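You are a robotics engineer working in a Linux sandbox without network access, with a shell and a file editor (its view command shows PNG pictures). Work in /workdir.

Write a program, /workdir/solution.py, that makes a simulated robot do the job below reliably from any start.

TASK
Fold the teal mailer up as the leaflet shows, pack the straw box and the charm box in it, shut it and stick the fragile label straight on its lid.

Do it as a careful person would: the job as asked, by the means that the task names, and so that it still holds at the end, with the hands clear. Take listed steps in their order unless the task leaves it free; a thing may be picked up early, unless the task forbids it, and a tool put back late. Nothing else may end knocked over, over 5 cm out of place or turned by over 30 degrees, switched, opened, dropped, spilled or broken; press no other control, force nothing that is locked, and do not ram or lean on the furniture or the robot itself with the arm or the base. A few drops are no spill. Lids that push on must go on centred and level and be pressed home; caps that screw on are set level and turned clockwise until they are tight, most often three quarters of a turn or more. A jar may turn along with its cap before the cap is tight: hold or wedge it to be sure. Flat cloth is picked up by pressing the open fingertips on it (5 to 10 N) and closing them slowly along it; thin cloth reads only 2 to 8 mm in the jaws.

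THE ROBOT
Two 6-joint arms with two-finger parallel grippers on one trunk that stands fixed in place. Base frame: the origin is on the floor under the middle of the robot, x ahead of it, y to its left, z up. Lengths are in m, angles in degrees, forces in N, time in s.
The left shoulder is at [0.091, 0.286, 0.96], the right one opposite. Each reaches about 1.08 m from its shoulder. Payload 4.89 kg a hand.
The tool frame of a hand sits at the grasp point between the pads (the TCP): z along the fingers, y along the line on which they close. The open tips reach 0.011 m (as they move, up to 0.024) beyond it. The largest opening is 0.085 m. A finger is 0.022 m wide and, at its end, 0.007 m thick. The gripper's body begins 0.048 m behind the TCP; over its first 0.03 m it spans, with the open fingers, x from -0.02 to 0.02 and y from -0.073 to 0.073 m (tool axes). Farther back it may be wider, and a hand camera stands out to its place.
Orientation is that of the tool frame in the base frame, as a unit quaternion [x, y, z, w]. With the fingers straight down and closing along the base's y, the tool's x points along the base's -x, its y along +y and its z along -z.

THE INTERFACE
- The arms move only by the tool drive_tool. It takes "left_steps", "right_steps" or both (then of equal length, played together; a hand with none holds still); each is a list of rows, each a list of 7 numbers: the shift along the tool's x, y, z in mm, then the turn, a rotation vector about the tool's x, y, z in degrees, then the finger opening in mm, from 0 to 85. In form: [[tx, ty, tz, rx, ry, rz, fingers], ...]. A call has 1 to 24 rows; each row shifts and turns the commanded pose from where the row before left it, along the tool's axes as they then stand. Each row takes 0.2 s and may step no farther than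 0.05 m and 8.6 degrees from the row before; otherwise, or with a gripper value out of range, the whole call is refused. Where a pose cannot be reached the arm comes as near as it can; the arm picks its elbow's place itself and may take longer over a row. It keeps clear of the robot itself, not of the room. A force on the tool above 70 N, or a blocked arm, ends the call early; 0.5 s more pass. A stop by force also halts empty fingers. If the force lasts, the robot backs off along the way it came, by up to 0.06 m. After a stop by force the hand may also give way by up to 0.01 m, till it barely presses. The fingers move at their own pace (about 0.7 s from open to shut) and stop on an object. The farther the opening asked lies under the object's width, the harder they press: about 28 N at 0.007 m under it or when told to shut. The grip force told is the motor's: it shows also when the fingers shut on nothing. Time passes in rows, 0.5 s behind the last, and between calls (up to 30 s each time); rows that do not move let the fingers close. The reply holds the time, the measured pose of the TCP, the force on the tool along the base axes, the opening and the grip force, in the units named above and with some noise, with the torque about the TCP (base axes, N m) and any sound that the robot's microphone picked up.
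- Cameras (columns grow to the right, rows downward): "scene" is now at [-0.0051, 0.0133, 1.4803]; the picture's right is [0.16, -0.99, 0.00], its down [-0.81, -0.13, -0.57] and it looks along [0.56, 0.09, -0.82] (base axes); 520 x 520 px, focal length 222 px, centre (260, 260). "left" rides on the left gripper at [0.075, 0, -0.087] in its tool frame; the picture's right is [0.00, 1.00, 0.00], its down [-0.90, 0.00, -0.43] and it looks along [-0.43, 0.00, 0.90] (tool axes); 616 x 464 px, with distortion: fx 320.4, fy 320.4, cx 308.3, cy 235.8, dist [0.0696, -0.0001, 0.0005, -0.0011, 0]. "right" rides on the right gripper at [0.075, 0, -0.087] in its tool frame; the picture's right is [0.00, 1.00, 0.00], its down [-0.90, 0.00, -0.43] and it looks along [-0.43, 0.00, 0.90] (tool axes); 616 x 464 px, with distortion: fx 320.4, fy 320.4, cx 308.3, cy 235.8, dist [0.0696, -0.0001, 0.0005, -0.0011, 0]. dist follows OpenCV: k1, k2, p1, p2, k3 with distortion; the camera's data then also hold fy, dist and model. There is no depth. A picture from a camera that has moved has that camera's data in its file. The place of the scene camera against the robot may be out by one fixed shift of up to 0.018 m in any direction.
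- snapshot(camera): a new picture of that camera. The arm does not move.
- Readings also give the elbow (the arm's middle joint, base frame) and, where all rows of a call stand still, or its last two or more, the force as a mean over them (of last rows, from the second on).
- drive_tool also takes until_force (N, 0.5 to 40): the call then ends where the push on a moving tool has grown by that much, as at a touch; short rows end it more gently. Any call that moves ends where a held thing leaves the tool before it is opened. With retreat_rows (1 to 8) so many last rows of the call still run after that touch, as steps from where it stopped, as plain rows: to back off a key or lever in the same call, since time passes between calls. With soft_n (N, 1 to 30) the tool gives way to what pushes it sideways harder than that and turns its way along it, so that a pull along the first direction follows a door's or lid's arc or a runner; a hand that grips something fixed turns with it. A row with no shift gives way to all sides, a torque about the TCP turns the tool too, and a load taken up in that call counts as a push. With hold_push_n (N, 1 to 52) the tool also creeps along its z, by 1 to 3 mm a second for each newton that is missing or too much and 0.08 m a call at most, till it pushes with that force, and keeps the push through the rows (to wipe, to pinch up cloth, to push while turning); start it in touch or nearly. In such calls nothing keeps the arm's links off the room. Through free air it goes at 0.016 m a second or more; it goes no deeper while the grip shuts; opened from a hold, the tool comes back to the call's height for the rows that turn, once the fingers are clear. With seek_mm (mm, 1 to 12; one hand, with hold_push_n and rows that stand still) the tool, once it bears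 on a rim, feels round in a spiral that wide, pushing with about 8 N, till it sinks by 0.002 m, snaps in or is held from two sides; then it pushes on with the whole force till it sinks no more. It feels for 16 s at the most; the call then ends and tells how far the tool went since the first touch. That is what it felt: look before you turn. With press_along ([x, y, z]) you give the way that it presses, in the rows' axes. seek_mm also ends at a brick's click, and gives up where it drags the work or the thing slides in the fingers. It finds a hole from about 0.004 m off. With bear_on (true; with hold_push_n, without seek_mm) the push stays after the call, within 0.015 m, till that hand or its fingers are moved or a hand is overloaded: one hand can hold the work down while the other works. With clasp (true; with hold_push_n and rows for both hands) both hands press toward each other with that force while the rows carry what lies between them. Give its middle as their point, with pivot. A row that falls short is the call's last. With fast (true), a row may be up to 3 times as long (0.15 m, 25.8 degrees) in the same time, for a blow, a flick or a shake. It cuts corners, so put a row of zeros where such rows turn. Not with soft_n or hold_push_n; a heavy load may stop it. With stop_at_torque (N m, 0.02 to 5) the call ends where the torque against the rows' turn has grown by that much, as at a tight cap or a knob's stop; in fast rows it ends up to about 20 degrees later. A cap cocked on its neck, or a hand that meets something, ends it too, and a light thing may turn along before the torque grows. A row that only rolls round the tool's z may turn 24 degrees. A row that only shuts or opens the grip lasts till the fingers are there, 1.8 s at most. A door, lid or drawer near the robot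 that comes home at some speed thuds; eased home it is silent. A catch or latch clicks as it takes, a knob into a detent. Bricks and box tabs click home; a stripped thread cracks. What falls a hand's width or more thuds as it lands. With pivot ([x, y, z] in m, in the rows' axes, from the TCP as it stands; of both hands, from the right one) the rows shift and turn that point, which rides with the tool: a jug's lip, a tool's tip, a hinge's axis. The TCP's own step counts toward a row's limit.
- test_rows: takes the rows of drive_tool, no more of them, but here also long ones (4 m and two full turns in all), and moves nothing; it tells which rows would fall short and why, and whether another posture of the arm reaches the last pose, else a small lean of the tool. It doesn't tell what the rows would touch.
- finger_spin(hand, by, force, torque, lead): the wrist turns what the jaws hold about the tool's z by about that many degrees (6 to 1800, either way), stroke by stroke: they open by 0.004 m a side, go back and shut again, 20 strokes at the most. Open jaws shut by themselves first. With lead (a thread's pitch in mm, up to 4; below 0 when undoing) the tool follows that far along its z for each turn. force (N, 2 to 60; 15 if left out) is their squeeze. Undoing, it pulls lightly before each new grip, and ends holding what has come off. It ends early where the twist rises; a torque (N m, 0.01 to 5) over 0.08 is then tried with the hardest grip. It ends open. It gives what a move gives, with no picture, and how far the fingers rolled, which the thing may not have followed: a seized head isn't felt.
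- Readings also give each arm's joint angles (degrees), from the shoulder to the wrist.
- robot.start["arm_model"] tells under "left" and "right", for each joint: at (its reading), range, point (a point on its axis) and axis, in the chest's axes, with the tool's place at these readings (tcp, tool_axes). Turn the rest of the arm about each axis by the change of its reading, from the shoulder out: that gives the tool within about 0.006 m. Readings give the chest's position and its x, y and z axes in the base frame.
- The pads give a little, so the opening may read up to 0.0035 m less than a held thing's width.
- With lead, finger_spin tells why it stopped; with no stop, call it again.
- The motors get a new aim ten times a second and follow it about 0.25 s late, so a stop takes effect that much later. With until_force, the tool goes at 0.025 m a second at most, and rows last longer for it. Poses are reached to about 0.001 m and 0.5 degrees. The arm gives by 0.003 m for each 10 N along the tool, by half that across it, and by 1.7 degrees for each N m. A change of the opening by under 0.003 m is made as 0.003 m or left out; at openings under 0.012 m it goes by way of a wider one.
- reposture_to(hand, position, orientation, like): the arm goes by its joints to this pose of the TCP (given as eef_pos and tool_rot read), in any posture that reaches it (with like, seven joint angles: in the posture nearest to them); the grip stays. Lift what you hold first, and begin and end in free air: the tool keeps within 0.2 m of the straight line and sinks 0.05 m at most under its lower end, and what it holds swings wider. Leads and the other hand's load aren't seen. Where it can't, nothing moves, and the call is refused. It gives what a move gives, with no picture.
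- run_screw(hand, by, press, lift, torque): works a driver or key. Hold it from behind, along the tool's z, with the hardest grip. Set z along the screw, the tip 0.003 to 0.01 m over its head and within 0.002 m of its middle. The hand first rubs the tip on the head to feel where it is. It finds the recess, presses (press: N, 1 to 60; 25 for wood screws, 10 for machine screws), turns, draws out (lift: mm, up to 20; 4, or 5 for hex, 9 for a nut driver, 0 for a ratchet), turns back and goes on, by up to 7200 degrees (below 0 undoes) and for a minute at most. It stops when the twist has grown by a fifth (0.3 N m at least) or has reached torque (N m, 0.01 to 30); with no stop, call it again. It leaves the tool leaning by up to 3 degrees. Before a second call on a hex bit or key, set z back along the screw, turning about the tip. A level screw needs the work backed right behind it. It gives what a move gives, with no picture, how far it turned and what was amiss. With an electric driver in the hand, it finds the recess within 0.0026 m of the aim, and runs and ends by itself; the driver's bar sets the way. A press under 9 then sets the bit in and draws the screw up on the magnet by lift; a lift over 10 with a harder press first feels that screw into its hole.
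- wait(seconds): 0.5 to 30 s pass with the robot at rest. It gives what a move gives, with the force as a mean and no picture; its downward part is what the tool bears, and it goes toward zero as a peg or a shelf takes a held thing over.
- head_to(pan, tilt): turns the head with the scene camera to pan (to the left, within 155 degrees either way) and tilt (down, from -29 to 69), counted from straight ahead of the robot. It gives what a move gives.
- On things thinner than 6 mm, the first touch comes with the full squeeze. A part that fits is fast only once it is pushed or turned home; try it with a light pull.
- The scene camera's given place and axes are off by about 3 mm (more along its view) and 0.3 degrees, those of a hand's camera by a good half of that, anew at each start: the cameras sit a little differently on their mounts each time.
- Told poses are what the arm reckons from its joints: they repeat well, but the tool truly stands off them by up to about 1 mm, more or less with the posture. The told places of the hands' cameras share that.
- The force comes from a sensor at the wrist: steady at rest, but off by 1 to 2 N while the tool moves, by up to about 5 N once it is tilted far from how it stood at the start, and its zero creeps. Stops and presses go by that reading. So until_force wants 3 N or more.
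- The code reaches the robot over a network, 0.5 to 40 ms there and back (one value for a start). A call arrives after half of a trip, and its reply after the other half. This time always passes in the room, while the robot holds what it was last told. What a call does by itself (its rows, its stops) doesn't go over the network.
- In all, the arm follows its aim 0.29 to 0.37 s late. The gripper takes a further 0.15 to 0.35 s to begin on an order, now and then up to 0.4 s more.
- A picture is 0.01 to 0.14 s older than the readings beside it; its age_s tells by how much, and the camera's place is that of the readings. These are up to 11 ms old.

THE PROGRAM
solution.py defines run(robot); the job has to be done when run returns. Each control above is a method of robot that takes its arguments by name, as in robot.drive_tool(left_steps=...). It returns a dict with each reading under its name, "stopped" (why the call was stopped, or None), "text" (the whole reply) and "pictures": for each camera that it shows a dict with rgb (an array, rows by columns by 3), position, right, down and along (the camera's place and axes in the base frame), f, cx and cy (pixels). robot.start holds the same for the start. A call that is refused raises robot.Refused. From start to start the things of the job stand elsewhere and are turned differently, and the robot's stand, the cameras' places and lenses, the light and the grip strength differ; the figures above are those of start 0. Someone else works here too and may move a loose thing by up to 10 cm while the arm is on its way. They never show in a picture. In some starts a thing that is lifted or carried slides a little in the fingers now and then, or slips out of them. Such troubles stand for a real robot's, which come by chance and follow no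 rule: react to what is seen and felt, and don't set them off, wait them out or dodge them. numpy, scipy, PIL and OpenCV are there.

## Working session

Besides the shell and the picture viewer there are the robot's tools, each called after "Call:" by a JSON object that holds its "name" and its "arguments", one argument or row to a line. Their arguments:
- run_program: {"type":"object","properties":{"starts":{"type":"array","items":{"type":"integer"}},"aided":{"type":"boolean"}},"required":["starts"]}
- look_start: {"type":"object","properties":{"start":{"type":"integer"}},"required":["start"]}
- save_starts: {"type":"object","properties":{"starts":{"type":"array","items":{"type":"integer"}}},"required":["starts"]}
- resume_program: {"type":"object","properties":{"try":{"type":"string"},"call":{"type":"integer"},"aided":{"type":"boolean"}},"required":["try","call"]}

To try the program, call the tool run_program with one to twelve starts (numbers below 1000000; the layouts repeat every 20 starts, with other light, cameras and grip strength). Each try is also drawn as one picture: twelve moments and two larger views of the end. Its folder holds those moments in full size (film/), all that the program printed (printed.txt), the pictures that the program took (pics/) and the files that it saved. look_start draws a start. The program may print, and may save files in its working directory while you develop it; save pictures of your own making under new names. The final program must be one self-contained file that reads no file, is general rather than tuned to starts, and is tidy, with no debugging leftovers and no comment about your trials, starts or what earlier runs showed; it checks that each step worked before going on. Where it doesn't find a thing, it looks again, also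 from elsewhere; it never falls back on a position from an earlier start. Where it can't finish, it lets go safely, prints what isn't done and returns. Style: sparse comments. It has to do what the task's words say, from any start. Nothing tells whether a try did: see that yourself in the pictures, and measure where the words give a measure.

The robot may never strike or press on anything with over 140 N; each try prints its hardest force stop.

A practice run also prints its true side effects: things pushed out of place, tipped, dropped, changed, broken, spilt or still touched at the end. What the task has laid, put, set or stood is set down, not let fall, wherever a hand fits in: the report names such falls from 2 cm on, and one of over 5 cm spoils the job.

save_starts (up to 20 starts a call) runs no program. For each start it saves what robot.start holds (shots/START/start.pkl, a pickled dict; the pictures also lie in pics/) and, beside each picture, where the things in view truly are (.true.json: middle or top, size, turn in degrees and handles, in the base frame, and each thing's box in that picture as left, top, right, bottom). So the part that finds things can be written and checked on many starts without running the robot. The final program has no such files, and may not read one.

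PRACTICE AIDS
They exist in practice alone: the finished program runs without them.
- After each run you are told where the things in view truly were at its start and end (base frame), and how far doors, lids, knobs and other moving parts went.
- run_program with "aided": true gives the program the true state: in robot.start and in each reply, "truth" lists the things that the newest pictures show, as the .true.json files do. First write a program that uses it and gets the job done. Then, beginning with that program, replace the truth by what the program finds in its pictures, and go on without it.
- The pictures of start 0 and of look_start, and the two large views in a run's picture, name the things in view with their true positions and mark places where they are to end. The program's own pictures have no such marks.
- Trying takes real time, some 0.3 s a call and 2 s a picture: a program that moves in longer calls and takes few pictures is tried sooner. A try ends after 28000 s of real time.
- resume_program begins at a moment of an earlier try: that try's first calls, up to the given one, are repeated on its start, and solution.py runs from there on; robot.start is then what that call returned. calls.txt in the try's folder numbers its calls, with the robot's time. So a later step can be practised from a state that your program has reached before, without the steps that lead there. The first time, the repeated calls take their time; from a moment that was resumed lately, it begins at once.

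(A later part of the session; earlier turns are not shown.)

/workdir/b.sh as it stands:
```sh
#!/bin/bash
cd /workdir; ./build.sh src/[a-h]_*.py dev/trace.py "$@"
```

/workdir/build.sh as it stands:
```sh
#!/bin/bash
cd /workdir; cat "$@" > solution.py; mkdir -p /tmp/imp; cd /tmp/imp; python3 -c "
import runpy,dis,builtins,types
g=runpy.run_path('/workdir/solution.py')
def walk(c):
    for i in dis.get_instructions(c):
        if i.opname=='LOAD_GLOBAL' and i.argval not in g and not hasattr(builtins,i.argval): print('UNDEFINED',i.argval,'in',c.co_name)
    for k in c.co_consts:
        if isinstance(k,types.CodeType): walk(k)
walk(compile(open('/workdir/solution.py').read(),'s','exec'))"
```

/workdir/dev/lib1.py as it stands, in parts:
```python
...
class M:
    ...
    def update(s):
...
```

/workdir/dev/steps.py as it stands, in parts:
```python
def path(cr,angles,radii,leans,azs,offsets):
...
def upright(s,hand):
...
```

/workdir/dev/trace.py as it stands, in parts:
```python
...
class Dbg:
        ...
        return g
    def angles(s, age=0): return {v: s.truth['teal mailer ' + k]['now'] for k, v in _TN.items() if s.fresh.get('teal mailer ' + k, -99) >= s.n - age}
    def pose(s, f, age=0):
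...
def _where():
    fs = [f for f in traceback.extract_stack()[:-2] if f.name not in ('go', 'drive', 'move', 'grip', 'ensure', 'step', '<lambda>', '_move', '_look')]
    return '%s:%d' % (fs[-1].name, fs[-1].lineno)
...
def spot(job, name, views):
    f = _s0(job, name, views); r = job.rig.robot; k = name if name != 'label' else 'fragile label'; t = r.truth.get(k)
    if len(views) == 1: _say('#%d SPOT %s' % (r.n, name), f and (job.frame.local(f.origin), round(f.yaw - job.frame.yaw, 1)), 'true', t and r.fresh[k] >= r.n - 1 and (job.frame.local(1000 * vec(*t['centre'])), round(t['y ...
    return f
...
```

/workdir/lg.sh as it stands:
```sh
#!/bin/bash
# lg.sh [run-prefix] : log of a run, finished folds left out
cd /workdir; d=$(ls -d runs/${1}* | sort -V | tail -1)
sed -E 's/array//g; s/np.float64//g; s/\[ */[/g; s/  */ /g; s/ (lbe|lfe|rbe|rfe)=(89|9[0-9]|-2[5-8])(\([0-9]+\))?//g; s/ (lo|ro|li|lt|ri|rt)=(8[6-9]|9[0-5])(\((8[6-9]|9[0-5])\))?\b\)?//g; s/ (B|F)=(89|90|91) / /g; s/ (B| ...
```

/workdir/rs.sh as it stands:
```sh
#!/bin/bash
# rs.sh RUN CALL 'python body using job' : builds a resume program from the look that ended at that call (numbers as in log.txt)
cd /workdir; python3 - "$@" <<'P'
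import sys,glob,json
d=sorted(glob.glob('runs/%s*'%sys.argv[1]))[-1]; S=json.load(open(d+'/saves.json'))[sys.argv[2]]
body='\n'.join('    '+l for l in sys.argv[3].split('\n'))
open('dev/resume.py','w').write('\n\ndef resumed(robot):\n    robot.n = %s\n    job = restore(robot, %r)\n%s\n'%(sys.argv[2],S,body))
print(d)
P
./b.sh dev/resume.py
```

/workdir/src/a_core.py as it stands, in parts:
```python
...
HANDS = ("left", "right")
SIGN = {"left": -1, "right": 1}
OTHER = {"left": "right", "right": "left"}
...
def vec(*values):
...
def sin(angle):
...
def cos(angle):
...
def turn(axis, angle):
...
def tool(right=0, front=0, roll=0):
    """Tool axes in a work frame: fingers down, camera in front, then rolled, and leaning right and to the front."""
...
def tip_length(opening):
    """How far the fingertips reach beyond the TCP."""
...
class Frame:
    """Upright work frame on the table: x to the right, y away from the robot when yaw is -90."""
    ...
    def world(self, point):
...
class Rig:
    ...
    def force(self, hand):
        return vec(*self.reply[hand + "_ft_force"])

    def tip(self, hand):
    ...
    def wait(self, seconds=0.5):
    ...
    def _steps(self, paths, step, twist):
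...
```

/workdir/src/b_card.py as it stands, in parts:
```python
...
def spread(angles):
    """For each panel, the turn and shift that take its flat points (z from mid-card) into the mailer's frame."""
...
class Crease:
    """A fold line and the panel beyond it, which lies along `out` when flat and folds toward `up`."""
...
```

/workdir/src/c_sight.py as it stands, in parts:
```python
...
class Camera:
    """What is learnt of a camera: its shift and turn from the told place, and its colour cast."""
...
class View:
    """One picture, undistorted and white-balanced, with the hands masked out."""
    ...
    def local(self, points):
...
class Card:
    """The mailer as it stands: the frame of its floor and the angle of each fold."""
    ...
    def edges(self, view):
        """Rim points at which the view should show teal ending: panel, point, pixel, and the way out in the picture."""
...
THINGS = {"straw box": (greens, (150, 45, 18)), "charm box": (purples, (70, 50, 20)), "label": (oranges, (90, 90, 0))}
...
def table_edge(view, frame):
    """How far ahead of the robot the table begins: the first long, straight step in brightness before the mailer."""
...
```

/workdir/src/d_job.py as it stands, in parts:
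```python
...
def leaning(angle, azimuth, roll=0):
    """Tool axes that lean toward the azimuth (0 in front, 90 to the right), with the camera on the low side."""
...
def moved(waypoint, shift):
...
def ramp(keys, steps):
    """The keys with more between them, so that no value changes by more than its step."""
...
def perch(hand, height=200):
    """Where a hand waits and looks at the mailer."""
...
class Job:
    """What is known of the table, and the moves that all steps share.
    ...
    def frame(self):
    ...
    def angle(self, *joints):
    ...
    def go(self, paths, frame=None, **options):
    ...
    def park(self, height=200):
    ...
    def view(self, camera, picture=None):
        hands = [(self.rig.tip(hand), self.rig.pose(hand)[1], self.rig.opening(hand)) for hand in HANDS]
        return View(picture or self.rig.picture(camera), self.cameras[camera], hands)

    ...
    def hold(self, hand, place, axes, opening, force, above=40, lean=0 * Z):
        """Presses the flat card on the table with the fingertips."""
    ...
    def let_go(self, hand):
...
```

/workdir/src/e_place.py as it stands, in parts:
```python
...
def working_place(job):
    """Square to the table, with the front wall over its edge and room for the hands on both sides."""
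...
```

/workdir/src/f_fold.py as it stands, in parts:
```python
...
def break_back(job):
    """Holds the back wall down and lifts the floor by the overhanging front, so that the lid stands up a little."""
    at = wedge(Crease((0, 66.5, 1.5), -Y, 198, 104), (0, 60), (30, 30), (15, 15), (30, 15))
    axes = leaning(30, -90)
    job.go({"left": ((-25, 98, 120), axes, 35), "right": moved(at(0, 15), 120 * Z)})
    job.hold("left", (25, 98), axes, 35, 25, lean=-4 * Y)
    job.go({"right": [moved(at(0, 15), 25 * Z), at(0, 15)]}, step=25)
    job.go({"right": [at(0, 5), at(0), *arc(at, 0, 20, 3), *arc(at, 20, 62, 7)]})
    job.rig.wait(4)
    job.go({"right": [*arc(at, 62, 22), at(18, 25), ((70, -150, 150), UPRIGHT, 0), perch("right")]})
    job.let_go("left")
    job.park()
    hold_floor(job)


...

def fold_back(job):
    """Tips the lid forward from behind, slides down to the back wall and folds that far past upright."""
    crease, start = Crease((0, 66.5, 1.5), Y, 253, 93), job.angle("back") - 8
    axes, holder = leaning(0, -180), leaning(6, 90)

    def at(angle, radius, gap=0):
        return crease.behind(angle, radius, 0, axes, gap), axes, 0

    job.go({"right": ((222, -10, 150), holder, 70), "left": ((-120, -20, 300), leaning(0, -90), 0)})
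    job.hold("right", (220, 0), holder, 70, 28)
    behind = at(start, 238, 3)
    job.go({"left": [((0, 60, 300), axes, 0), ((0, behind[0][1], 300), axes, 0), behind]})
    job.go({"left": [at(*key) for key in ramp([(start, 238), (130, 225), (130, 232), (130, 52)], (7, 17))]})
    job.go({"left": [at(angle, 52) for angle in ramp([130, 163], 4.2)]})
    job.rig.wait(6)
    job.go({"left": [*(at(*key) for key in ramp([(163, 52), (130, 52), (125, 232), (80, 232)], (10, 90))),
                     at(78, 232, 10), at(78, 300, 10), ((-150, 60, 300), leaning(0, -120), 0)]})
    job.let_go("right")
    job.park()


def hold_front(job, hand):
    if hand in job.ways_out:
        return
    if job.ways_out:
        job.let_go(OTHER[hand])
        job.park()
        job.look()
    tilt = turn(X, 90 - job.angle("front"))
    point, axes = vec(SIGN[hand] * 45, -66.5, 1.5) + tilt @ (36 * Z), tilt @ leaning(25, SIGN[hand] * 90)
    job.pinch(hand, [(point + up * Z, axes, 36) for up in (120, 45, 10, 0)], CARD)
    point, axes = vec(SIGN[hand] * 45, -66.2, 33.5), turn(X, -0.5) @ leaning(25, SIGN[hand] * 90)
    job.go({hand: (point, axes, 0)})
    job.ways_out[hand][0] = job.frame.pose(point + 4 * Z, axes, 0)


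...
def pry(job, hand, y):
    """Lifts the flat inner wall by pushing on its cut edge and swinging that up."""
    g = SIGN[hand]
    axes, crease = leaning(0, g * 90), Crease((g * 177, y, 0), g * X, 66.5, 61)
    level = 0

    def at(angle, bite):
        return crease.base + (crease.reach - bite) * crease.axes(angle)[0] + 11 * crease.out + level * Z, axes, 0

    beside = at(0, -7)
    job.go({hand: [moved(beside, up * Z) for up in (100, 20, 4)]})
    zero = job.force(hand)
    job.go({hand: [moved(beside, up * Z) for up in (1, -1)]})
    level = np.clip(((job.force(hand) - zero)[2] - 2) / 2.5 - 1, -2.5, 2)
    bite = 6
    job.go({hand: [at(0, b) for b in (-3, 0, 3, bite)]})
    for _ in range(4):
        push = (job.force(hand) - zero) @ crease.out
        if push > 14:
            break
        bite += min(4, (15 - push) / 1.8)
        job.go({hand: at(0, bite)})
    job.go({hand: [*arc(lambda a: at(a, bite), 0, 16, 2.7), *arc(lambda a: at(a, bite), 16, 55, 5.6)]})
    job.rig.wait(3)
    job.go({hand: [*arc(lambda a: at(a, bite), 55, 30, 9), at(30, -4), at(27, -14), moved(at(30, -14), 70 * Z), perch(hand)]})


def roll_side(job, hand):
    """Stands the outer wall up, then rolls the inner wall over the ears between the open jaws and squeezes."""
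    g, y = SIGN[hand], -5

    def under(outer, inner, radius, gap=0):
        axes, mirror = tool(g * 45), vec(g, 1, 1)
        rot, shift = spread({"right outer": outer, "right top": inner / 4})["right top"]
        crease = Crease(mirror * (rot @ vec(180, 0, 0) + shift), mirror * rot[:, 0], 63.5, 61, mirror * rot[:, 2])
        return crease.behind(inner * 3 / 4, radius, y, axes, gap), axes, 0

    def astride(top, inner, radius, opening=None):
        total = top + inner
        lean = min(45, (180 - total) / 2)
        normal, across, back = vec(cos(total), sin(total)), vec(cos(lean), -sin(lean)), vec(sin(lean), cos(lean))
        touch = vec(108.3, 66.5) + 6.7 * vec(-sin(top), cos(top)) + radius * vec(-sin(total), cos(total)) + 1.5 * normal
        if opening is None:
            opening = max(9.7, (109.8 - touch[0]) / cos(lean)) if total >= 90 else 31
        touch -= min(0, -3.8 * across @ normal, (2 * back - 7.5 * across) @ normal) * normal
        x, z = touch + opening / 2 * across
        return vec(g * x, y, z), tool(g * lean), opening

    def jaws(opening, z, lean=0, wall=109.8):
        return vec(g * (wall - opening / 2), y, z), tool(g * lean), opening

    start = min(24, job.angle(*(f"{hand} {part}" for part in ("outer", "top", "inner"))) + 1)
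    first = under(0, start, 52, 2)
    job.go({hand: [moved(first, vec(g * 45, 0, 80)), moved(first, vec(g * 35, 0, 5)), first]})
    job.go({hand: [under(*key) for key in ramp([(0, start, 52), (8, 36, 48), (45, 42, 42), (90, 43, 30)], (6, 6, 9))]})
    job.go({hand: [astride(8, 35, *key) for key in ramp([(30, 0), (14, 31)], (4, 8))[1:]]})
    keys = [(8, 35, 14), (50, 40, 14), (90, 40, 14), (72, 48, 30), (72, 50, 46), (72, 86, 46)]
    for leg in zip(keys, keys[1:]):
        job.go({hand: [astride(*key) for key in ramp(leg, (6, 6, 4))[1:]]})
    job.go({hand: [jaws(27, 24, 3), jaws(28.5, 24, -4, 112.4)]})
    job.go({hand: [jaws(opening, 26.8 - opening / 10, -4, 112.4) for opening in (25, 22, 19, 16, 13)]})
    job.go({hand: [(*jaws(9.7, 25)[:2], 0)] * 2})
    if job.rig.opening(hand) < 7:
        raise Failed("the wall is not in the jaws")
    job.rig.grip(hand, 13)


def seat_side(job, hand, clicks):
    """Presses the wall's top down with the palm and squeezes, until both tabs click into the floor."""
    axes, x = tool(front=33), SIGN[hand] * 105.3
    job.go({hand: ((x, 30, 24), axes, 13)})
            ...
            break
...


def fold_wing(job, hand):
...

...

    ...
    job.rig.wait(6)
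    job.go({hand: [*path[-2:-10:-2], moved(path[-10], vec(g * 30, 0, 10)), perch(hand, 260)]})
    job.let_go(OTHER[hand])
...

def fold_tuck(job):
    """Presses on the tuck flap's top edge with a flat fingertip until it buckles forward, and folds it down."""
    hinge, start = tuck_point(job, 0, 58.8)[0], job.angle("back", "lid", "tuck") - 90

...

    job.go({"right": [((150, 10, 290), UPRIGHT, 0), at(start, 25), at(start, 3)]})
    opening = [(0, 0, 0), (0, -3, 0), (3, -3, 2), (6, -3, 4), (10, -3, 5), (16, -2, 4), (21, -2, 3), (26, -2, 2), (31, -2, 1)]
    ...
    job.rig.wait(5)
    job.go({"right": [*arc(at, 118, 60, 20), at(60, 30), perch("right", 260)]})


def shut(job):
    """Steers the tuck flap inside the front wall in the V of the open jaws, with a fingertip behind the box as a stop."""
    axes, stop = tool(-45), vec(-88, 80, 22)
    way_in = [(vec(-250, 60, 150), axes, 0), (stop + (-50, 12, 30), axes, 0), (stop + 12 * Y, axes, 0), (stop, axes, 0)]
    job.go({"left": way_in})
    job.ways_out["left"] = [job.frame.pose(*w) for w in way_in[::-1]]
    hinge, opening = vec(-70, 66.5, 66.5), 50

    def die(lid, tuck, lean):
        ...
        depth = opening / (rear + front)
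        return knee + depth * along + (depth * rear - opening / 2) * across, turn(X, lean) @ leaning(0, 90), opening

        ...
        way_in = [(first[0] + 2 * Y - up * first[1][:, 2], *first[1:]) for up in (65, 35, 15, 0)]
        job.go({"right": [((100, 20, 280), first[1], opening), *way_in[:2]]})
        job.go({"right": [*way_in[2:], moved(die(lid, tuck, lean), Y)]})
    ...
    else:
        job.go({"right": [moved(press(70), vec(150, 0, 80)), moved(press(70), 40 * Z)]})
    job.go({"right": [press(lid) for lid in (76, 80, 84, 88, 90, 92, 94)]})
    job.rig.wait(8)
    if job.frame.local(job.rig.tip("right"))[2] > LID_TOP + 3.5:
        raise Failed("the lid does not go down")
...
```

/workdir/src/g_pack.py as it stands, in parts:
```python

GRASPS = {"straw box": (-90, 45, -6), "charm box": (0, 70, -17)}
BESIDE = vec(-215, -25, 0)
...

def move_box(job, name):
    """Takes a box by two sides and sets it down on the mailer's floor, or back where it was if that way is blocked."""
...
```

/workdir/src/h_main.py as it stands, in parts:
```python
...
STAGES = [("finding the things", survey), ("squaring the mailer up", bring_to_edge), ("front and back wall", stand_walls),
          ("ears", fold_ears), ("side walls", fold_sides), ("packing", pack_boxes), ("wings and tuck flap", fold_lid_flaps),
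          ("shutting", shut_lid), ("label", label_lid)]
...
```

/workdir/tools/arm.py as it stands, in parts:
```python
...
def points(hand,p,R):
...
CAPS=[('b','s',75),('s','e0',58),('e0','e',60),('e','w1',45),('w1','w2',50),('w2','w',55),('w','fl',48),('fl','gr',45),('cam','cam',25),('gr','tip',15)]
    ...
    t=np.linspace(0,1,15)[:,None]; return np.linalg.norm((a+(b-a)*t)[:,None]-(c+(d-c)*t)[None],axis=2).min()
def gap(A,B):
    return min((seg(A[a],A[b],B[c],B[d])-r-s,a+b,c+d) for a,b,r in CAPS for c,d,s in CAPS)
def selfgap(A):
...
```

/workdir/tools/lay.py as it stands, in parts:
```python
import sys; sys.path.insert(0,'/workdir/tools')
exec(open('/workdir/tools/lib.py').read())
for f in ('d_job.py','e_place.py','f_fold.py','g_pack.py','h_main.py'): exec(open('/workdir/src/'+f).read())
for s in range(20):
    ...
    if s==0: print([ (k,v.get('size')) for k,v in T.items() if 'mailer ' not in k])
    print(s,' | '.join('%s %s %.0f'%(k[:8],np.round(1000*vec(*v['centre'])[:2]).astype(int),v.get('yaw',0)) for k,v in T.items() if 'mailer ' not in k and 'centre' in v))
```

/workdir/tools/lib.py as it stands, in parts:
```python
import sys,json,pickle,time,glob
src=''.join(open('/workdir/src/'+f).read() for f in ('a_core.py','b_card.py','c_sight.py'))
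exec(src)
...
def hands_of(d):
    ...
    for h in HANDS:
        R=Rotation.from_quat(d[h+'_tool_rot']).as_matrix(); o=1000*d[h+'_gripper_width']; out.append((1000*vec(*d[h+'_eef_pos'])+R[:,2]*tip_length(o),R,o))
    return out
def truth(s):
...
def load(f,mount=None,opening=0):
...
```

```bash
cd /workdir && cat > tools/mock.py <<'E'
"""dry run of all stages after the slide: reach, arm-arm gap and clearance to the loose things, per layout"""
import sys,traceback; sys.path.insert(0,'/workdir/tools')
exec(open('/workdir/tools/lib.py').read())
for f in ('d_job.py','e_place.py','f_fold.py','g_pack.py','h_main.py'): exec(compile(open('/workdir/src/'+f).read(),f,'exec'))
import arm
EDGE=json.load(open('/workdir/tools/edges.json'))
def handpts(o):
    P=[]
    for L,hx,hy in ((0,11,o/2+4),(22,11,o/2+8),(32,11,o/2+12),(43,14,o*0.62+21),(63,16,(o*0.62+21+62+o/7)/2),(87,20,62+o/7),(100,20,max(40,o*0.88))):
        P+=[(a*hx,b*hy,-L) for a in (-1,0,1) for b in (-1,-.5,0,.5,1)]
    P+=[(38*cos(a),38*sin(a),-L) for a in range(0,360,30) for L in (110,130,160,190)]
    P+=[(x,y,-L) for x in (-55,) for y in (-20,20) for L in (106,150)]
    P+=[(x,y,-L) for x in (66,100) for y in (-20,0,20) for L in (105,140)]
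    return np.array(P,float)
def boxdist(P,f,lo,hi):
    q=f.local(P); d=np.maximum(lo-q,q-hi); return np.linalg.norm(np.maximum(d,0),axis=1)+np.minimum(d.max(1),0)
class R: 
    start={}
def dry(s,dx=0,dy=0):
    T=truth(s); log=[]
    for h in HANDS: R.start.update({h+'_eef_pos':[.5,-.2*SIGN[h],1],h+'_tool_rot':[0,1,0,0],h+'_gripper_width':0,h+'_ft_force':[0,0,0],'text':'','stopped':None})
    job=Job(R); rig=job.rig; job.edge=EDGE[s]; m=T['teal mailer']
    job.card=Card(Frame((*1000*vec(*m['centre'][:2]),740),m['yaw']),{})
    for n in THINGS:
        t=T[n if n!='label' else 'fragile label']; job.things[n]=Frame((*1000*vec(*t['centre'][:2]),740+75*(n=='label')),t['yaw'])
    w=working_place(job); job.card=Card(Frame(w.origin+(dx,dy,0),-90),{}); home=dict(job.things); hint={h:0 for h in HANDS}
    rig.aim={h:job.frame.pose(*perch(h)) for h in HANDS}
    rig.pose=lambda h: rig.aim[h][:2]; rig.opening=lambda h: max(rig.aim[h][2],hint[h]); rig.wait=lambda *a,**k:None
    rig.force=lambda h: vec(0,0,0)
    def move(paths,step=40,twist=8,carrying=False,**o):
        paths={h:p if isinstance(p,list) else [p] for h,p in paths.items()}; st=rig._steps(paths,min(step,20),twist)
        names=[f.name for f in traceback.extract_stack() if f.name not in ('go','drive','move','grip','ensure','attempt','<lambda>','dry','<module>','fold_to','pinch','hold','carry','park','let_go')]
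        for k in range(1,len(next(iter(st.values())))):
            for h in st: rig.aim[h]=st[h][k]
            log.append((names[-1] if names else '?',dict(rig.aim),list(st),dict(job.things)))
        if 'move_box' in names: hint['left']=GRASPS[cur[0]][1]
        elif 'roll_side' in names or 'seat_side' in names: hint[list(st)[0]]=9.7; rig.clicks+=('seat_side' in names)*2
        if 'shut' in names: rig.tip=lambda h: job.frame.world((0,0,66))
        return True
    rig.move=move; cur=[None]
    p0=Job.pinch
    def pinch(h,way,th): hint[h]=th; p0(job,h,way,th)
    job.pinch=pinch
    def look(e=None,*a,**k):
        job.card=Card(job.frame,{**job.card.angles,**{j:v[0] for j,v in (e or {}).items()},**job.locked})
    job.look=look; job.view=lambda *a:None
    G=globals()
    def spot_(job,name,views):
        cur[0]=name
        if any(f.name=='peek' for f in traceback.extract_stack()): job.things[name]=Frame(job.frame.world((0,36 if name=='straw box' else -17,3)),-90)
        return job.things[name]
    G['spot']=spot_; G['locate']=lambda *a,**k: job.frame
    if 'patch' in G: patch(job)
    for name,stage in STAGES[2:]:
        try: stage(job)
        except Failed as e: print('  fail',name,e)
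    worst={}
    def note(k,tag,v):
        if v<worst.get((k,tag),1e9): worst[k,tag]=v
    for tag,aim,moving,things in log:
        A={h:arm.points(h,aim[h][0],aim[h][1]) for h in HANDS}
        for h in moving:
            note('reach',tag,-1 if A[h] is None else 815-A[h]['D'])
            p,r,o=aim[h]; P=p+r[:,2]*tip_length(o)+handpts(o)@r.T
            if tag not in ('peel',): note('feeder',tag,boxdist(P,home['label'],vec(-60,-45,-75),vec(60,97,0)).min())
            for n in ('straw box','charm box'):
                if things[n] is home[n] and tag not in ('move_box','lower'): sz=vec(*THINGS[n][1]); note('box',tag,boxdist(P,home[n],sz*(-.5,-.5,0),sz*(.5,.5,1)).min())
            if A[h]: note('self',tag,arm.selfgap(A[h])[0])
        if A['left'] and A['right']: note('arms',tag,arm.gap(A['left'],A['right'])[0])
    return w,worst
LIM=dict(reach=25,feeder=25,box=20,arms=15,self=-999)
if __name__=='__main__':
    for s in [int(a) for a in sys.argv[1:]] or range(20):
        w,worst=dry(s)
        print(s,w.origin[:2].round(),'; '.join('%s %s %.0f'%(k,t,v) for (k,t),v in worst.items() if v<LIM[k]))
E
cat > /tmp/e.py <<'E'
exec(open('/workdir/tools/lib.py').read())
E=[]
for s in range(20):
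    m=truth(s)['teal mailer']; v=load(f'/workdir/shots/{s}/pics/000_scene.png')
    d=pickle.load(open(f'/workdir/shots/{s}/start.pkl','rb')); v=View(d['pictures']['scene'],Camera(False),hands_of(d))
    E.append(float(table_edge(v,Frame((*1000*vec(*m['centre'][:2]),740),m['yaw']))))
print(E); json.dump(E,open('/workdir/tools/edges.json','w'))
E
python3 /tmp/e.py; time python3 tools/mock.py 6 11 17
```

```text
[581.0, 425.0, 579.0, 423.0, 476.0, 534.0, 381.0, 530.0, 527.0, 523.0, 428.0, 434.0, 475.0, 479.0, 534.0, 523.0, 539.0, 585.0, 540.0, 470.0]Traceback (most recent call last):
  File "/workdir/tools/mock.py", line 74, in <module>
    w,worst=dry(s)
            ~~~^^^
  File "/workdir/tools/mock.py", line 55, in dry
    try: stage(job)
         ~~~~~^^^^^
  File "h_main.py", line 61, in pack_boxes
    A={h:arm.points(h,aim[h][0],aim[h][1]) for h in HANDS}
    ^^^^^^^^^^^^^^^^^^
  File "g_pack.py", line 103, in pack
  File "d_job.py", line 142, in attempt
  File "g_pack.py", line 49, in move_box
    cur[0]=name
        ^^^^^^^
    if any(f.name=='peek' for f in traceback.extract_stack()): job.things[name]=Frame(job.frame.world((0,36 if name=='straw box' else -17,3)),-90)
    ^^^^^^^^^^^^^^^^^^^^^^^^^^^^^^^^^^^^^^^^^^^^^^^^^^^^^^^^^^
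  File "g_pack.py", line 11, in hover
    P+=[(38*cos(a),38*sin(a),-L) for a in range(0,360,30) for L in (110,130,160,190)]
        ^^^^^^^^^^^^^^^^^^^^^^^^^^^^^^^^^^^^^^^^^^^^^^^^^^^^^^^^^^^^^^^^
  File "d_job.py", line 64, in drive
    p,r,o=aim[h]; P=p+r[:,2]*tip_length(o)+handpts(o)@r.T
       ^^^^^^^^^^^^^^^^^^^^^^^^^^^^^^^
  File "/workdir/tools/mock.py", line 36, in move
    if 'move_box' in names: hint['left']=GRASPS[cur[0]][1]
                                         ~~~~~~^^^^^^^^
KeyError: None

real	0m0.797s
user	0m0.950s
sys	0m0.048s
```

```bash
cd /workdir && python3 - <<'E'
import json
E=json.load(open('tools/edges.json')); E=[370+50*round((e-378)/50) for e in E]; print(E); json.dump(E,open('tools/edges.json','w'))
E
sed -i "s/if 'move_box' in names: hint/if 'move_box' in names and cur[0]: hint/" tools/mock.py; time python3 tools/mock.py
```

```text
[570, 420, 570, 420, 470, 520, 370, 520, 520, 520, 420, 420, 470, 470, 520, 520, 520, 570, 520, 470]
0 [675. 117.] reach fold_back -1; feeder pry 24; feeder roll_side 11; box roll_side 5; reach fold_tuck -1; reach shut -1
1 [525.  71.] feeder roll_side 15; box roll_side 19
2 [675.  60.] reach fold_back -1; feeder roll_side 16; box roll_side 12; reach fold_tuck 20; reach shut 7
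3 [525. -49.] reach fold_back 23; feeder fold_ear 24; feeder pry 18; feeder roll_side 16; box roll_side -3
4 [575. -39.] reach fold_back -1; feeder roll_side 9
5 [625.  44.] reach fold_back -1; feeder roll_side 23; box roll_side 19
6 [475.  16.] feeder roll_side -2; box roll_side 13
7 [625. -42.] reach fold_back -1; feeder roll_side 2; box roll_side 5
8 [625.  32.] reach fold_back -1; feeder roll_side -1; box roll_side 8
9 [625.   0.] reach fold_back -1; feeder roll_side 15
10 [525.  58.] feeder pry 12; feeder roll_side -4; box roll_side 10
11 [525. -88.] reach fold_back 2; feeder fold_back 1; feeder pry 24; feeder roll_side -6; box roll_side 13
12 [575. -52.] reach fold_back -1; feeder fold_back 21; feeder roll_side -4; box roll_side 15
13 [575. -36.] reach fold_back -1; feeder roll_side 15; box roll_side 5
14 [625. -99.] reach fold_back -1; feeder fold_back 10; feeder pry 16; feeder roll_side -6; box roll_side 5
15 [625.  19.] reach fold_back -1; feeder fold_back 16; feeder roll_side -6; box roll_side 5
16 [625. -66.] reach fold_back -1; feeder pry 25; feeder roll_side -4
17 [675.  53.] reach fold_back -1; feeder fold_back 9; feeder roll_side -4; box roll_side 18; reach fold_tuck 24; reach shut 10
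18 [625. -97.] reach fold_back -1; feeder roll_side -1; box roll_side 9; reach peel 21
19 [575.   1.] reach fold_back 9; feeder roll_side 20; box roll_side 19/workdir/tools/arm.py:17: RuntimeWarning: invalid value encountered in arcsin
  P={k_:M@v for k_,v in P.items()}; P['D']=D; P['sing']=np.degrees(np.arcsin(s))

real	5m5.054s
user	5m4.991s
sys	0m0.196s
```

```bash
cd /workdir && python3 - <<'E'
import re
p='src/f_fold.py'; s=open(p).read()
old=s[s.index('def fold_back(job):'):s.index('def hold_front(job, hand):')]
new='''def fold_back(job):
    """Tips the lid forward from behind, slides down to the back wall and folds that far past upright."""
    crease, start = Crease((0, 66.5, 1.5), Y, 253, 93), job.angle("back") - 8
    holder = leaning(6, 90)

    def at(angle, radius, lean=0, gap=0):
        axes = leaning(lean, -90, -90)
        return crease.behind(angle, radius, -1.7 * lean, axes, gap), axes, 0

    behind, clear = at(start, 222, 45, 3), at(80, 222, 45, 3)
    job.go({"right": ((222, -10, 150), holder, 70), "left": ((-240, behind[0][1], 230), behind[1], 0)})
    job.hold("right", (220, 0), holder, 70, 28)
    job.go({"left": [moved(behind, -45 * X), behind]}, step=25)
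    job.go({"left": [at(*key) for key in ramp([(start, 222, 45), (100, 222, 45), (130, 230, 0), (130, 52, 0)], (7, 17, 7))]})
    job.go({"left": [at(angle, 52) for angle in ramp([130, 163], 4.2)]})
    job.rig.wait(6)
    keys = [(163, 52, 0), (130, 52, 0), (125, 230, 0), (100, 222, 45), (80, 222, 45)]
    job.go({"left": [*(at(*key) for key in ramp(keys, (10, 90, 8))), clear, moved(clear, -150 * X), perch("left")]})
    job.let_go("right")
    job.park()


'''
s=s.replace(old,new)
old=s[s.index('    def under(outer, inner, radius, gap=0):'):s.index('    def astride(')]
new='''    def under(outer, inner, radius, gap=0):
        axes, mirror = tool(g * np.interp(outer, (0, 30), (40, 45))), vec(g, 1, 1)
        rot, shift = spread({"right outer": outer, "right top": inner / 4})["right top"]
        crease = Crease(mirror * (rot @ vec(180, 0, 0) + shift), mirror * rot[:, 0], 63.5, 61, mirror * rot[:, 2])
        return crease.behind(inner * 3 / 4, radius, np.interp(outer, (15, 55), (-38, y)), axes, gap), axes, 0

'''
s=s.replace(old,new)
old=s[s.index('    first = under(0, start, 52, 2)'):s.index('    keys = [(8, 35, 14), (50, 40, 14)')]
new='''    first = under(0, start, 52, 2)
    job.go({hand: [moved(first, vec(g * 14, 0, up)) for up in (90, 30)]})
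    job.go({hand: [moved(first, vec(g * 14, 0, 2)), first]}, step=15)
    keys = [(0, start, 52), (8, 36, 48), (35, 34, 30), (55, 30, 12), (90, 32, 12)]
    job.go({hand: [under(*key) for key in ramp(keys, (6, 6, 9))]})
    job.go({hand: [astride(8, 30, 13, opening) for opening in (10, 20, 31)]})
'''
s=s.replace(old,new)
s=s.replace('''    if job.rig.opening(hand) < 7:
        raise''','''    if not 7 < job.rig.opening(hand) < 13:
        raise''')
s=s.replace('''def fold_tuck(job):
    """Presses on the tuck flap's top edge with a flat fingertip until it buckles forward, and folds it down."""
    hinge, start''','''def nearer_hand(job):
    return "left" if job.frame.origin[1] > 0 else "right"


def fold_tuck(job):
    """Presses on the tuck flap's top edge with a flat fingertip until it buckles forward, and folds it down."""
    hand = nearer_hand(job)
    hinge, start''')
a=s.index('def fold_tuck'); b=s.index('def shut(job)')
t=s[a:b].replace('{"right": [((150, 10, 290)','{hand: [((SIGN[hand] * 150, 10, 290)').replace('{"right":','{hand:').replace('perch("right", 260)','perch(hand, 260)')
u=s[b:]
u=u.replace('''    axes, stop = tool(-45), vec(-88, 80, 22)
    way_in = [(vec(-250, 60, 150), axes, 0), (stop + (-50, 12, 30), axes, 0), (stop + 12 * Y, axes, 0), (stop, axes, 0)]
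    job.go({"left": way_in})
    job.ways_out["left"] = [job.frame.pose(*w) for w in way_in[::-1]]
    hinge, opening = vec(-70, 66.5, 66.5), 50
''','''    hand = nearer_hand(job)
    g, opening = SIGN[hand], 50
    way_in = [(vec(-g * x, y, z), tool(-g * 45), 0) for x, y, z in ((200, 70, 150), (138, 92, 52), (88, 92, 22), (88, 80, 22))]
    job.go({OTHER[hand]: way_in})
    job.ways_out[OTHER[hand]] = [job.frame.pose(*w) for w in way_in[::-1]]
    hinge = vec(-g * 70, 66.5, 66.5)
''').replace('leaning(0, 90)','leaning(0, g * 90)').replace('{"right":','{hand:').replace('((100, 20, 280)','((g * 100, 20, 280)').replace('vec(150, 0, 80)','vec(g * 150, 0, 80)').replace('tip("right")','tip(hand)').replace('let_go("left")','let_go(OTHER[hand])')
s=s[:a]+t+u
open(p,'w').write(s)
p='tools/mock.py'; s=open(p).read()
s=s.replace("for tag,aim,moving,things in log:","for i,(tag,aim,moving,things) in enumerate(log):").replace("            if A[h]: note('self',tag,arm.selfgap(A[h])[0])\n","").replace("if A['left'] and A['right']:","if i%3==0 and A['left'] and A['right']:")
s=s.replace("    rig.force=lambda h: vec(0,0,0)\n","    rig.force=lambda h: vec(0,0,0)\n    h0=Job.hold; job.hold=lambda h,p,a,o,f,**k: h0(job,h,p,a,o,0,above=k.get('above',40))\n")
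open(p,'w').write(s)
p='tools/arm.py'; s=open(p).read()
s=s.replace("def gap(A,B):\n","""def dense(A):
    t=np.linspace(0,1,9)[:,None]; return np.vstack([A[a]+(A[b]-A[a])*t for a,b,r in CAPS[2:]]),np.repeat([c[2] for c in CAPS[2:]],9)
def gap(A,B):
    (P,r),(Q,s)=dense(A),dense(B); return ((np.linalg.norm(P[:,None]-Q[None],axis=2)-r[:,None]-s).min(),)
def gap_(A,B):
""").replace("np.arcsin(s)","np.arcsin(min(s,1))")
open(p,'w').write(s)
E
time python3 tools/mock.py
```

```text
0 [675. 117.] feeder pry 24
1 [525.  71.] 
2 [675.  60.] 
3 [525. -49.] feeder fold_ear 24; feeder pry 18
4 [575. -39.] 
5 [625.  44.] 
6 [475.  16.] 
7 [625. -42.] 
8 [625.  32.] 
9 [625.   0.] 
10 [525.  58.] feeder pry 12
11 [525. -88.] feeder fold_back 23; feeder pry 24; feeder roll_side -0
12 [575. -52.] feeder roll_side 24
13 [575. -36.] 
14 [625. -99.] feeder pry 16; feeder roll_side 13
15 [625.  19.] feeder roll_side 18
16 [625. -66.] feeder pry 25
17 [675.  53.] feeder fold_back 25; feeder roll_side 13
18 [625. -97.] reach peel 21
19 [575.   1.] 
real	0m52.952s
user	0m52.718s
sys	0m0.277s
```

```bash
cd /workdir && python3 - <<'E'
p='src/f_fold.py'; s=open(p).read()
old=s[s.index('    def under(outer, inner, radius, gap=0):'):s.index('    def astride(')]
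new='''    def under(outer, inner, radius, gap=0):
        lean, swing, offset = (np.interp(outer, (10, 50), values) for values in ((40, 45), (15, 0), (-42, y)))
        axes, mirror = turn(Z, -g * swing) @ tool(g * lean), vec(g, 1, 1)
        rot, shift = spread({"right outer": outer, "right top": inner / 4})["right top"]
        crease = Crease(mirror * (rot @ vec(180, 0, 0) + shift), mirror * rot[:, 0], 63.5, 61, mirror * rot[:, 2])
        return crease.behind(inner * 3 / 4, radius, offset, axes, gap), axes, 0

'''
s=s.replace(old,new)
open(p,'w').write(s)
E
python3 tools/mock.py 11 14 17 15 3 6; ./rs.sh 062_start6 140 'hand="left"
clicks = job.rig.clicks + 2
lock_side(job, hand, clicks)
print(job.rig.clicks)
parts = {"outer": 89.6, "top": 91, "inner": 88.5, "front ear": 89.6, "back ear": 89.6}
job.locked.update({f"{hand} {part}": angle for part, angle in parts.items()}, front=90, back=89.5)
job.let_go(OTHER[hand]); job.park(); job.look()
hand="right"
fold_to(job, f"{hand} inner", [lift_side, hand], 22, 13, (0, 50))
clicks = job.rig.clicks + 2
lock_side(job, hand, clicks)
job.locked.update({f"{hand} {part}": angle for part, angle in parts.items()}, front=90, back=89.5)
job.let_go(OTHER[hand]); job.park(); job.look()
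for _, stage in STAGES[5:]: stage(job)'
```

```text
11 [525. -88.] feeder fold_back 23; feeder pry 24; feeder roll_side 25
14 [625. -99.] feeder pry 16
17 [675.  53.] feeder fold_back 25
15 [625.  19.] 
3 [525. -49.] feeder fold_ear 24; feeder pry 18
6 [475.  16.] 
runs/062_start6
```

Call:
{"name": "resume_program", "arguments": {
  "try": "062_start6",
  "call": 140,
  "aided": true
}}

```text
start 6: the program ran to its end; ended at 305 s after 12 calls; force stops 0; side effects: order box front is still touched; order box left front ear is still touched; order box left inner is still touched; picture: runs/064_start6/film.png
truly, at the start (base frame, m): teal mailer middle [0.547, -0.01, 0.741], turned -60.0 degrees; straw box middle [0.523, 0.354, 0.749], turned -92.0 degrees; teal mailer inside top [0.55, -0.008, 0.743], turned -60.0 degrees; charm box middle [0.628, 0.352, 0.75], turned -81.0 degrees; fragile label middle [0.578, -0.358, 0.815], turned -76.0 degrees; label feeder middle [0.615, -0.349, 0.777], turned -76.0 degrees; teal mailer right inner wall middle [0.652, -0.194, 0.741], turned to 0.0 degrees (shut 90.0, open 0.0); teal mailer right wall top middle [0.635, -0.163, 0.741], turned to 0.0 degrees (shut 90.0, open 0.0); teal mailer right outer wall middle [0.617, -0.132, 0.741], turned to 0.0 degrees (shut 90.0, open 0.0); teal mailer right back ear middle [0.699, -0.078, 0.741], turned to 0.0 degrees (shut 90.0, open 0.0); teal mailer left inner wall middle [0.441, 0.174, 0.741], turned to 0.0 degrees (shut 90.0, open 0.0); teal mailer right front ear middle [0.529, -0.176, 0.741], turned to -0.0 degrees (shut 90.0, open 0.0); teal mailer left back ear middle [0.564, 0.156, 0.741], turned to 0.0 degrees (shut 90.0, open 0.0); teal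 mailer left wall top middle [0.458, 0.143, 0.741], turned to 0.0 degrees (shut 90.0, open 0.0); teal mailer left outer wall middle [0.476, 0.112, 0.741], turned to 0.0 degrees (shut 90.0, open 0.0); teal mailer left lid wing middle [0.658, 0.194, 0.741], turned to 0.0 degrees (shut 90.0, open 0.0)
truly, at the end (base frame, m): teal mailer middle [0.473, 0.019, 0.741], turned -87.0 degrees; straw box middle [0.523, 0.354, 0.749], turned -92.0 degrees; teal mailer inside top [0.477, 0.02, 0.743], turned -87.0 degrees; charm box middle [0.628, 0.352, 0.75], turned -81.0 degrees; fragile label middle [0.578, -0.358, 0.815], turned -76.0 degrees; teal mailer left front ear middle [0.432, 0.122, 0.773], turned to 89.9 degrees (shut 90.0, open 0.0); teal mailer left inner wall middle [0.466, 0.162, 0.767], turned to 154.3 degrees (shut 90.0, open 0.0); teal mailer left back ear middle [0.508, 0.123, 0.776], turned to 97.3 degrees (shut 90.0, open 0.0); teal mailer left outer wall middle [0.466, 0.158, 0.753], turned to 21.0 degrees (shut 90.0, open 0.0); teal mailer front wall middle [0.407, 0.016, 0.774], turned to 90.4 degrees (shut 90.0, open 0.0); teal mailer right front ear middle [0.442, -0.085, 0.773], turned to 95.0 degrees (shut 90.0, open 0.0); teal mailer left wall top middle [0.464, 0.191, 0.767], turned to 7.2 degrees (shut 90.0, open 0.0); teal mailer left lid wing middle [0.546, 0.145, 0.872], turned to 0.4 degrees (shut 90.0, open 0.0); teal mailer right back ear middle [0.519, -0.079, 0.776], turned to 97.3 degrees (shut 90.0, open 0.0); teal mailer right outer wall middle [0.481, -0.121, 0.742], turned to 0.1 degrees (shut 90.0, open 0.0); teal mailer back wall middle [0.543, 0.023, 0.774], turned to 84.0 degrees (shut 90.0, open 0.0)
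truly, parts that move: teal mailer right inner wall turns from 90 (shut) to 0 (open) degrees: 0 at the start, 0 to 0.3 on the way, 0.2 at the end; teal mailer right wall top turns from 90 (shut) to 0 (open) degrees: 0 at the start, -0.3 to 0 on the way, -0.3 at the end; teal mailer right outer wall turns from 90 (shut) to 0 (open) degrees: 0 at the start, -0.1 to 2.3 on the way, 0.1 at the end; teal mailer right back ear turns from 90 (shut) to 0 (open) degrees: 0 at the start, -56.9 to 167 on the way, 97.3 at the end; teal mailer left inner wall turns from 90 (shut) to 0 (open) degrees: 0 at the start, 0 to 154.7 on the way, 154.3 at the end; teal mailer right front ear turns from 90 (shut) to 0 (open) degrees: -0 at the start, -58.3 to 163.5 on the way, 95 at the end; teal mailer left back ear turns from 90 (shut) to 0 (open) degrees: 0 at the start, -56.9 to 166.8 on the way, 97.3 at the end; teal mailer left wall top turns from 90 (shut) to 0 (open) degrees: 0 at the start, 0 to 15.6 on the way, 7.2 at the end
FAILED the wall is not in the jaws at call 152
```

```bash
cd /workdir && ./lg.sh 064 | head -14;  ./lg.sh 058 | grep -A7 -E "roll_side" | head -30
```

```text
#141 roll_side:1064 | l[-249 -43 37][-2 0 0] w0 r[43 -68 36][0 -1 8] w3 | [0 -1 2] B=84 li=25
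#142 roll_side:1065 | l[-235 -43 6][-2 -1 0] w0 r[43 -68 36][0 0 8] w3 | [0 -1 2] B=84 li=25
#143 roll_side:1067 | l[-103 -6 86][-3 0 3] w0 r[44 -67 36][2 1 7] w3 | [1 -1 1] -1 t0 B=84 li=84 lo=57 lt=13
#144 roll_side:1068 | l[-111 -6 75][-2 -1 2] w31 r[44 -67 36][2 0 8] w3 | [1 -1 1] B=84 li=112 lo=33 lt=12
#145 roll_side:1071 | l[-99 -6 63][-2 -1 2] w31 r[44 -68 36][2 0 9] w3 | [1 -1 1] B=84 lfe=100 li=131 lo=32 lt=10
#146 roll_side:1071 | l[-100 -6 55][-1 0 2] w22 r[44 -68 36][3 0 9] w3 | [1 -1 1] B=84 li=132 lo=27 lt=8
#147 roll_side:1071 | l[-92 -6 46][-2 -1 2] w40 r[44 -68 36][3 -1 9] w3 | [1 -1 1] B=84 li=148 lo=23 lt=8
#148 roll_side:1071 | l[-85 -6 34][-2 -1 4] w54 r[44 -68 36][0 0 6] w3 | [1 -1 1] B=84 li=155 lo=18 lt=16
#149 roll_side:1071 | l[-96 -6 25][0 0 2] w28 r[44 -68 36][0 0 7] w3 | [1 -1 1] B=84 li=155 lo=14 lt=11
#150 roll_side:1072 | l[-97 -6 25][-1 0 1] w28 r[43 -68 36][-1 0 7] w3 | [1 -1 2] B=84 li=154 lo=17 lt=8
#151 roll_side:1073 | l[-105 -6 27][0 0 1] w13 r[43 -68 36][-1 0 6] w3 | [1 -2 1] B=84 li=153 lo=18 lt=7
#152 roll_side:1074 | l[-104 -6 26][0 0 0] w3 r[43 -68 36][0 -1 8] w3 | [1 -2 1] B=84 li=154 lo=21 lt=7
Traceback (most recent call last):
 File "solution.py", line 1529, in run
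#172 roll_side:1033 | l[-234 -5 9][-1 1 0] w0 r[44 -66 34][-1 2 4] w3 | [1 0 2] B=80 li=19 lo=2 lt=4
#173 roll_side:1034 | l[-87 -5 97][-1 1 1] w0 r[45 -66 34][1 1 5] w3 | [1 0 1] li=29 lt=10
#174 roll_side:1035 | l[-110 -5 75][-1 0 1] w31 r[45 -66 34][1 2 4] w3 | [1 0 2] B=80 li=25 lt=8
#175 roll_side:1038 | l[-98 -4 65][1 -1 7] w29 r[45 -66 34][1 3 2] w3 | [1 0 1] B=80 li=39 lt=34
 >> 176 stopped in row 7 (left hand): the held thing left the tool; the commanded pose is now the measured one
#177 roll_side:1038 | l[-98 -4 59][2 1 14] w23 r[44 -66 34][0 0 2] w3 | [1 0 2] B=80 li=57 lt=57
#177 roll_side:1038 | l[-98 -4 59][2 1 14] w23 r[44 -66 34][0 0 2] w3 | [1 0 2] B=80 li=57 lt=57
#178 roll_side:1038 | l[-93 -4 45][-1 0 3] w40 r[44 -65 34][-1 2 1] w3 | [1 1 2] B=81 li=52 lt=66
#179 roll_side:1038 | l[-86 -5 32][0 1 3] w55 r[44 -65 34][-1 2 2] w3 | [1 1 2] B=82 li=54 lt=67
 >> 180 stopped in row 6 (left hand): the held thing left the tool; the commanded pose is now the measured one
#181 roll_side:1038 | l[-96 -5 24][2 -1 2] w26 r[44 -65 34][-3 2 1] w3 | [0 1 2] 1 t0 B=82 lt=64
#181 roll_side:1038 | l[-96 -5 24][2 -1 2] w26 r[44 -65 34][-3 2 1] w3 | [0 1 2] 1 t0 B=82 lt=64
#182 roll_side:1039 | l[-98 -5 25][2 0 3] w30 r[44 -65 34][-2 2 1] w3 | [1 1 2] 1 t0 B=82 lt=64
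#183 roll_side:1040 | l[-105 -6 25][4 0 0] w14 r[43 -65 34][-3 2 2] w3 | [0 1 2] 1 t0 B=83 li=112 lt=64
#184 roll_side:1041 | l[-105 -5 25][3 1 1] w9 r[44 -65 34][-3 2 2] w3 | [0 1 2] 1 t0 B=83 li=119 lt=61
#185 roll_side:1042 | l[-104 -5 24][2 1 1] w13 r[44 -65 34][-2 2 2] w3 | [0 1 1] 1 t0 B=83 li=116 lt=60
#186 seat_side:1049 | l[-105 30 24][3 -1 0] w13 r[44 -65 34][-2 3 2] w3 | [1 2 2] B=83 li=119 lt=59
#187 seat_side:1051 | l[-104 29 13][2 0 34] w13 r[44 -65 34][-3 4 1] w3 | [1 1 1] B=84 li=109 lt=69
#188 seat_side:1052 | l[-104 29 12][2 -3 36] w9 r[44 -65 34][-1 3 2] w3 | [1 1 2] B=84 li=108 lt=72
#189 seat_side:1053 | l[-104 28 13][1 1 5] w10 r[44 -65 33][0 2 4] w3 | [1 1 1] 1 t0 B=84 li=107 lt=73
#190 seat_side:1051 | l[-105 29 12][0 0 42] w13 r[44 -65 33][-1 3 4] w3 | [1 1 1] B=84 li=109 lt=70
#191 seat_side:1052 | l[-104 29 12][-2 0 42] w10 r[44 -65 33][-2 4 3] w3 | [1 1 2] B=84 li=105 lt=76
#192 seat_side:1053 | l[-104 28 12][0 1 4] w10 r[44 -65 33][0 2 3] w3 | [1 1 1] B=84 li=102 lt=77
--
#218 roll_side:1033 | l[-104 0 37][0 0 8] w10 r[235 -5 9][2 3 5] w0 | [1 -1 2] B=88 ri=24 ro=2 rt=2
#219 roll_side:1034 | l[-104 0 37][-1 -3 10] w10 r[88 -5 97][0 3 5] w0 | [1 -1 2] ri=37 rt=8
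#220 roll_side:1035 | l[-104 0 37][-1 1 7] w10 r[111 -5 74][0 4 6] w32 | [1 -1 1] ri=34 rt=7
#221 roll_side:1038 | l[-104 0 37][-2 -1 7] w10 r[100 -5 63][1 3 8] w29 | [1 -1 1] ri=47 rt=36
#222 roll_side:1038 | l[-104 0 37][-2 0 11] w10 r[101 -5 55][0 3 7] w22 | [1 -1 1] ri=47 rt=76
#223 roll_side:1038 | l[-104 0 37][-1 1 8] w10 r[93 -5 45][0 2 4] w40 | [1 0 1] ri=41 rt=74
```

```bash
cd /workdir && python3 - <<'E'
p='src/f_fold.py'; s=open(p).read()
old=s[s.index('    keys = [(0, start, 52), (8, 36, 48), (35, 34, 30)'):s.index('    job.go({hand: [astride(8, 30, 13, opening)')]
new='''    # sliding toward the crease under load would fold the inner wall instead, so the finger steps back to go deeper
    for keys in ([(0, start, 52), (4, 42, 45), (88, 45, 45)], [(88, 45, 45), (38, 30, 45), (38, 30, 13), (90, 32, 13)]):
        job.go({hand: [under(*key) for key in ramp(keys, (7, 6, 16))]})
'''
s=s.replace(old,new)
open(p,'w').write(s)
E
./b.sh dev/resume.py
```

```text
(no output)
```

Call:
{"name": "resume_program", "arguments": {
  "try": "062_start6",
  "call": 140,
  "aided": true
}}

```text
start 6: the program ran to its end; ended at 579 s after 143 calls; force stops 0; side effects: none; picture: runs/065_start6/film.png
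truly, at the start (base frame, m): teal mailer middle [0.547, -0.01, 0.741], turned -60.0 degrees; straw box middle [0.523, 0.354, 0.749], turned -92.0 degrees; teal mailer inside top [0.55, -0.008, 0.743], turned -60.0 degrees; charm box middle [0.628, 0.352, 0.75], turned -81.0 degrees; fragile label middle [0.578, -0.358, 0.815], turned -76.0 degrees; label feeder middle [0.615, -0.349, 0.777], turned -76.0 degrees; teal mailer right inner wall middle [0.652, -0.194, 0.741], turned to 0.0 degrees (shut 90.0, open 0.0); teal mailer right wall top middle [0.635, -0.163, 0.741], turned to 0.0 degrees (shut 90.0, open 0.0); teal mailer right outer wall middle [0.617, -0.132, 0.741], turned to 0.0 degrees (shut 90.0, open 0.0); teal mailer right back ear middle [0.699, -0.078, 0.741], turned to 0.0 degrees (shut 90.0, open 0.0); teal mailer left inner wall middle [0.441, 0.174, 0.741], turned to 0.0 degrees (shut 90.0, open 0.0); teal mailer right front ear middle [0.529, -0.176, 0.741], turned to -0.0 degrees (shut 90.0, open 0.0); teal mailer left back ear middle [0.564, 0.156, 0.741], turned to 0.0 degrees (shut 90.0, open 0.0); teal mailer left wall top middle [0.458, 0.143, 0.741], turned to 0.0 degrees (shut 90.0, open 0.0); teal mailer left outer wall middle [0.476, 0.112, 0.741], turned to 0.0 degrees (shut 90.0, open 0.0); teal mailer left lid wing middle [0.658, 0.194, 0.741], turned to 0.0 degrees (shut 90.0, open 0.0)
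truly, at the end (base frame, m): teal mailer middle [0.474, 0.017, 0.741], turned -87.0 degrees; straw box middle [0.512, 0.02, 0.752], turned -86.0 degrees; teal mailer inside top [0.478, 0.017, 0.743], turned -87.0 degrees; charm box middle [0.458, 0.016, 0.753], turned -87.0 degrees; fragile label middle [0.578, -0.358, 0.815], turned -76.0 degrees; teal mailer left lid wing middle [0.511, 0.112, 0.873], turned to 99.4 degrees (shut 90.0, open 0.0); teal mailer right lid wing middle [0.522, -0.074, 0.873], turned to 98.8 degrees (shut 90.0, open 0.0); teal mailer tuck flap middle [0.514, 0.019, 0.947], turned to 68.7 degrees (shut 90.0, open 0.0); teal mailer left wall top middle [0.468, 0.122, 0.807], turned to 89.8 degrees (shut 90.0, open 0.0); teal mailer right wall top middle [0.48, -0.088, 0.806], turned to 92.9 degrees (shut 90.0, open 0.0); teal mailer left outer wall middle [0.467, 0.125, 0.774], turned to 89.6 degrees (shut 90.0, open 0.0); teal mailer right outer wall middle [0.48, -0.091, 0.774], turned to 89.6 degrees (shut 90.0, open 0.0); teal mailer left inner wall middle [0.468, 0.118, 0.775], turned to 89.5 degrees (shut 90.0, open 0.0); teal mailer right inner wall middle [0.48, -0.084, 0.774], turned to 86.4 degrees (shut 90.0, open 0.0); teal mailer lid middle [0.541, 0.021, 0.871], turned to 0.5 degrees (shut 90.0, open 0.0); teal mailer front wall middle [0.408, 0.013, 0.774], turned to 90.3 degrees (shut 90.0, open 0.0)
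truly, parts that move: teal mailer right inner wall turns from 90 (shut) to 0 (open) degrees: 0 at the start, 0 to 110.8 on the way, 86.4 at the end; teal mailer right wall top turns from 90 (shut) to 0 (open) degrees: 0 at the start, -0.3 to 98.9 on the way, 92.9 at the end; teal mailer right outer wall turns from 90 (shut) to 0 (open) degrees: 0 at the start, -0.1 to 90.6 on the way, 89.6 at the end; teal mailer right back ear turns from 90 (shut) to 0 (open) degrees: 0 at the start, 0 to 97.3 on the way, 89.6 at the end; teal mailer left inner wall turns from 90 (shut) to 0 (open) degrees: 0 at the start, 0 to 110 on the way, 89.5 at the end; teal mailer right front ear turns from 90 (shut) to 0 (open) degrees: -0 at the start, -0 to 95.6 on the way, 89.6 at the end; teal mailer left back ear turns from 90 (shut) to 0 (open) degrees: 0 at the start, 0 to 97.2 on the way, 89.6 at the end; teal mailer left wall top turns from 90 (shut) to 0 (open) degrees: 0 at the start, 0 to 92.4 on the way, 89.8 at the end
2
FAILED the tuck is not folded (it did not stay) at call 283
```

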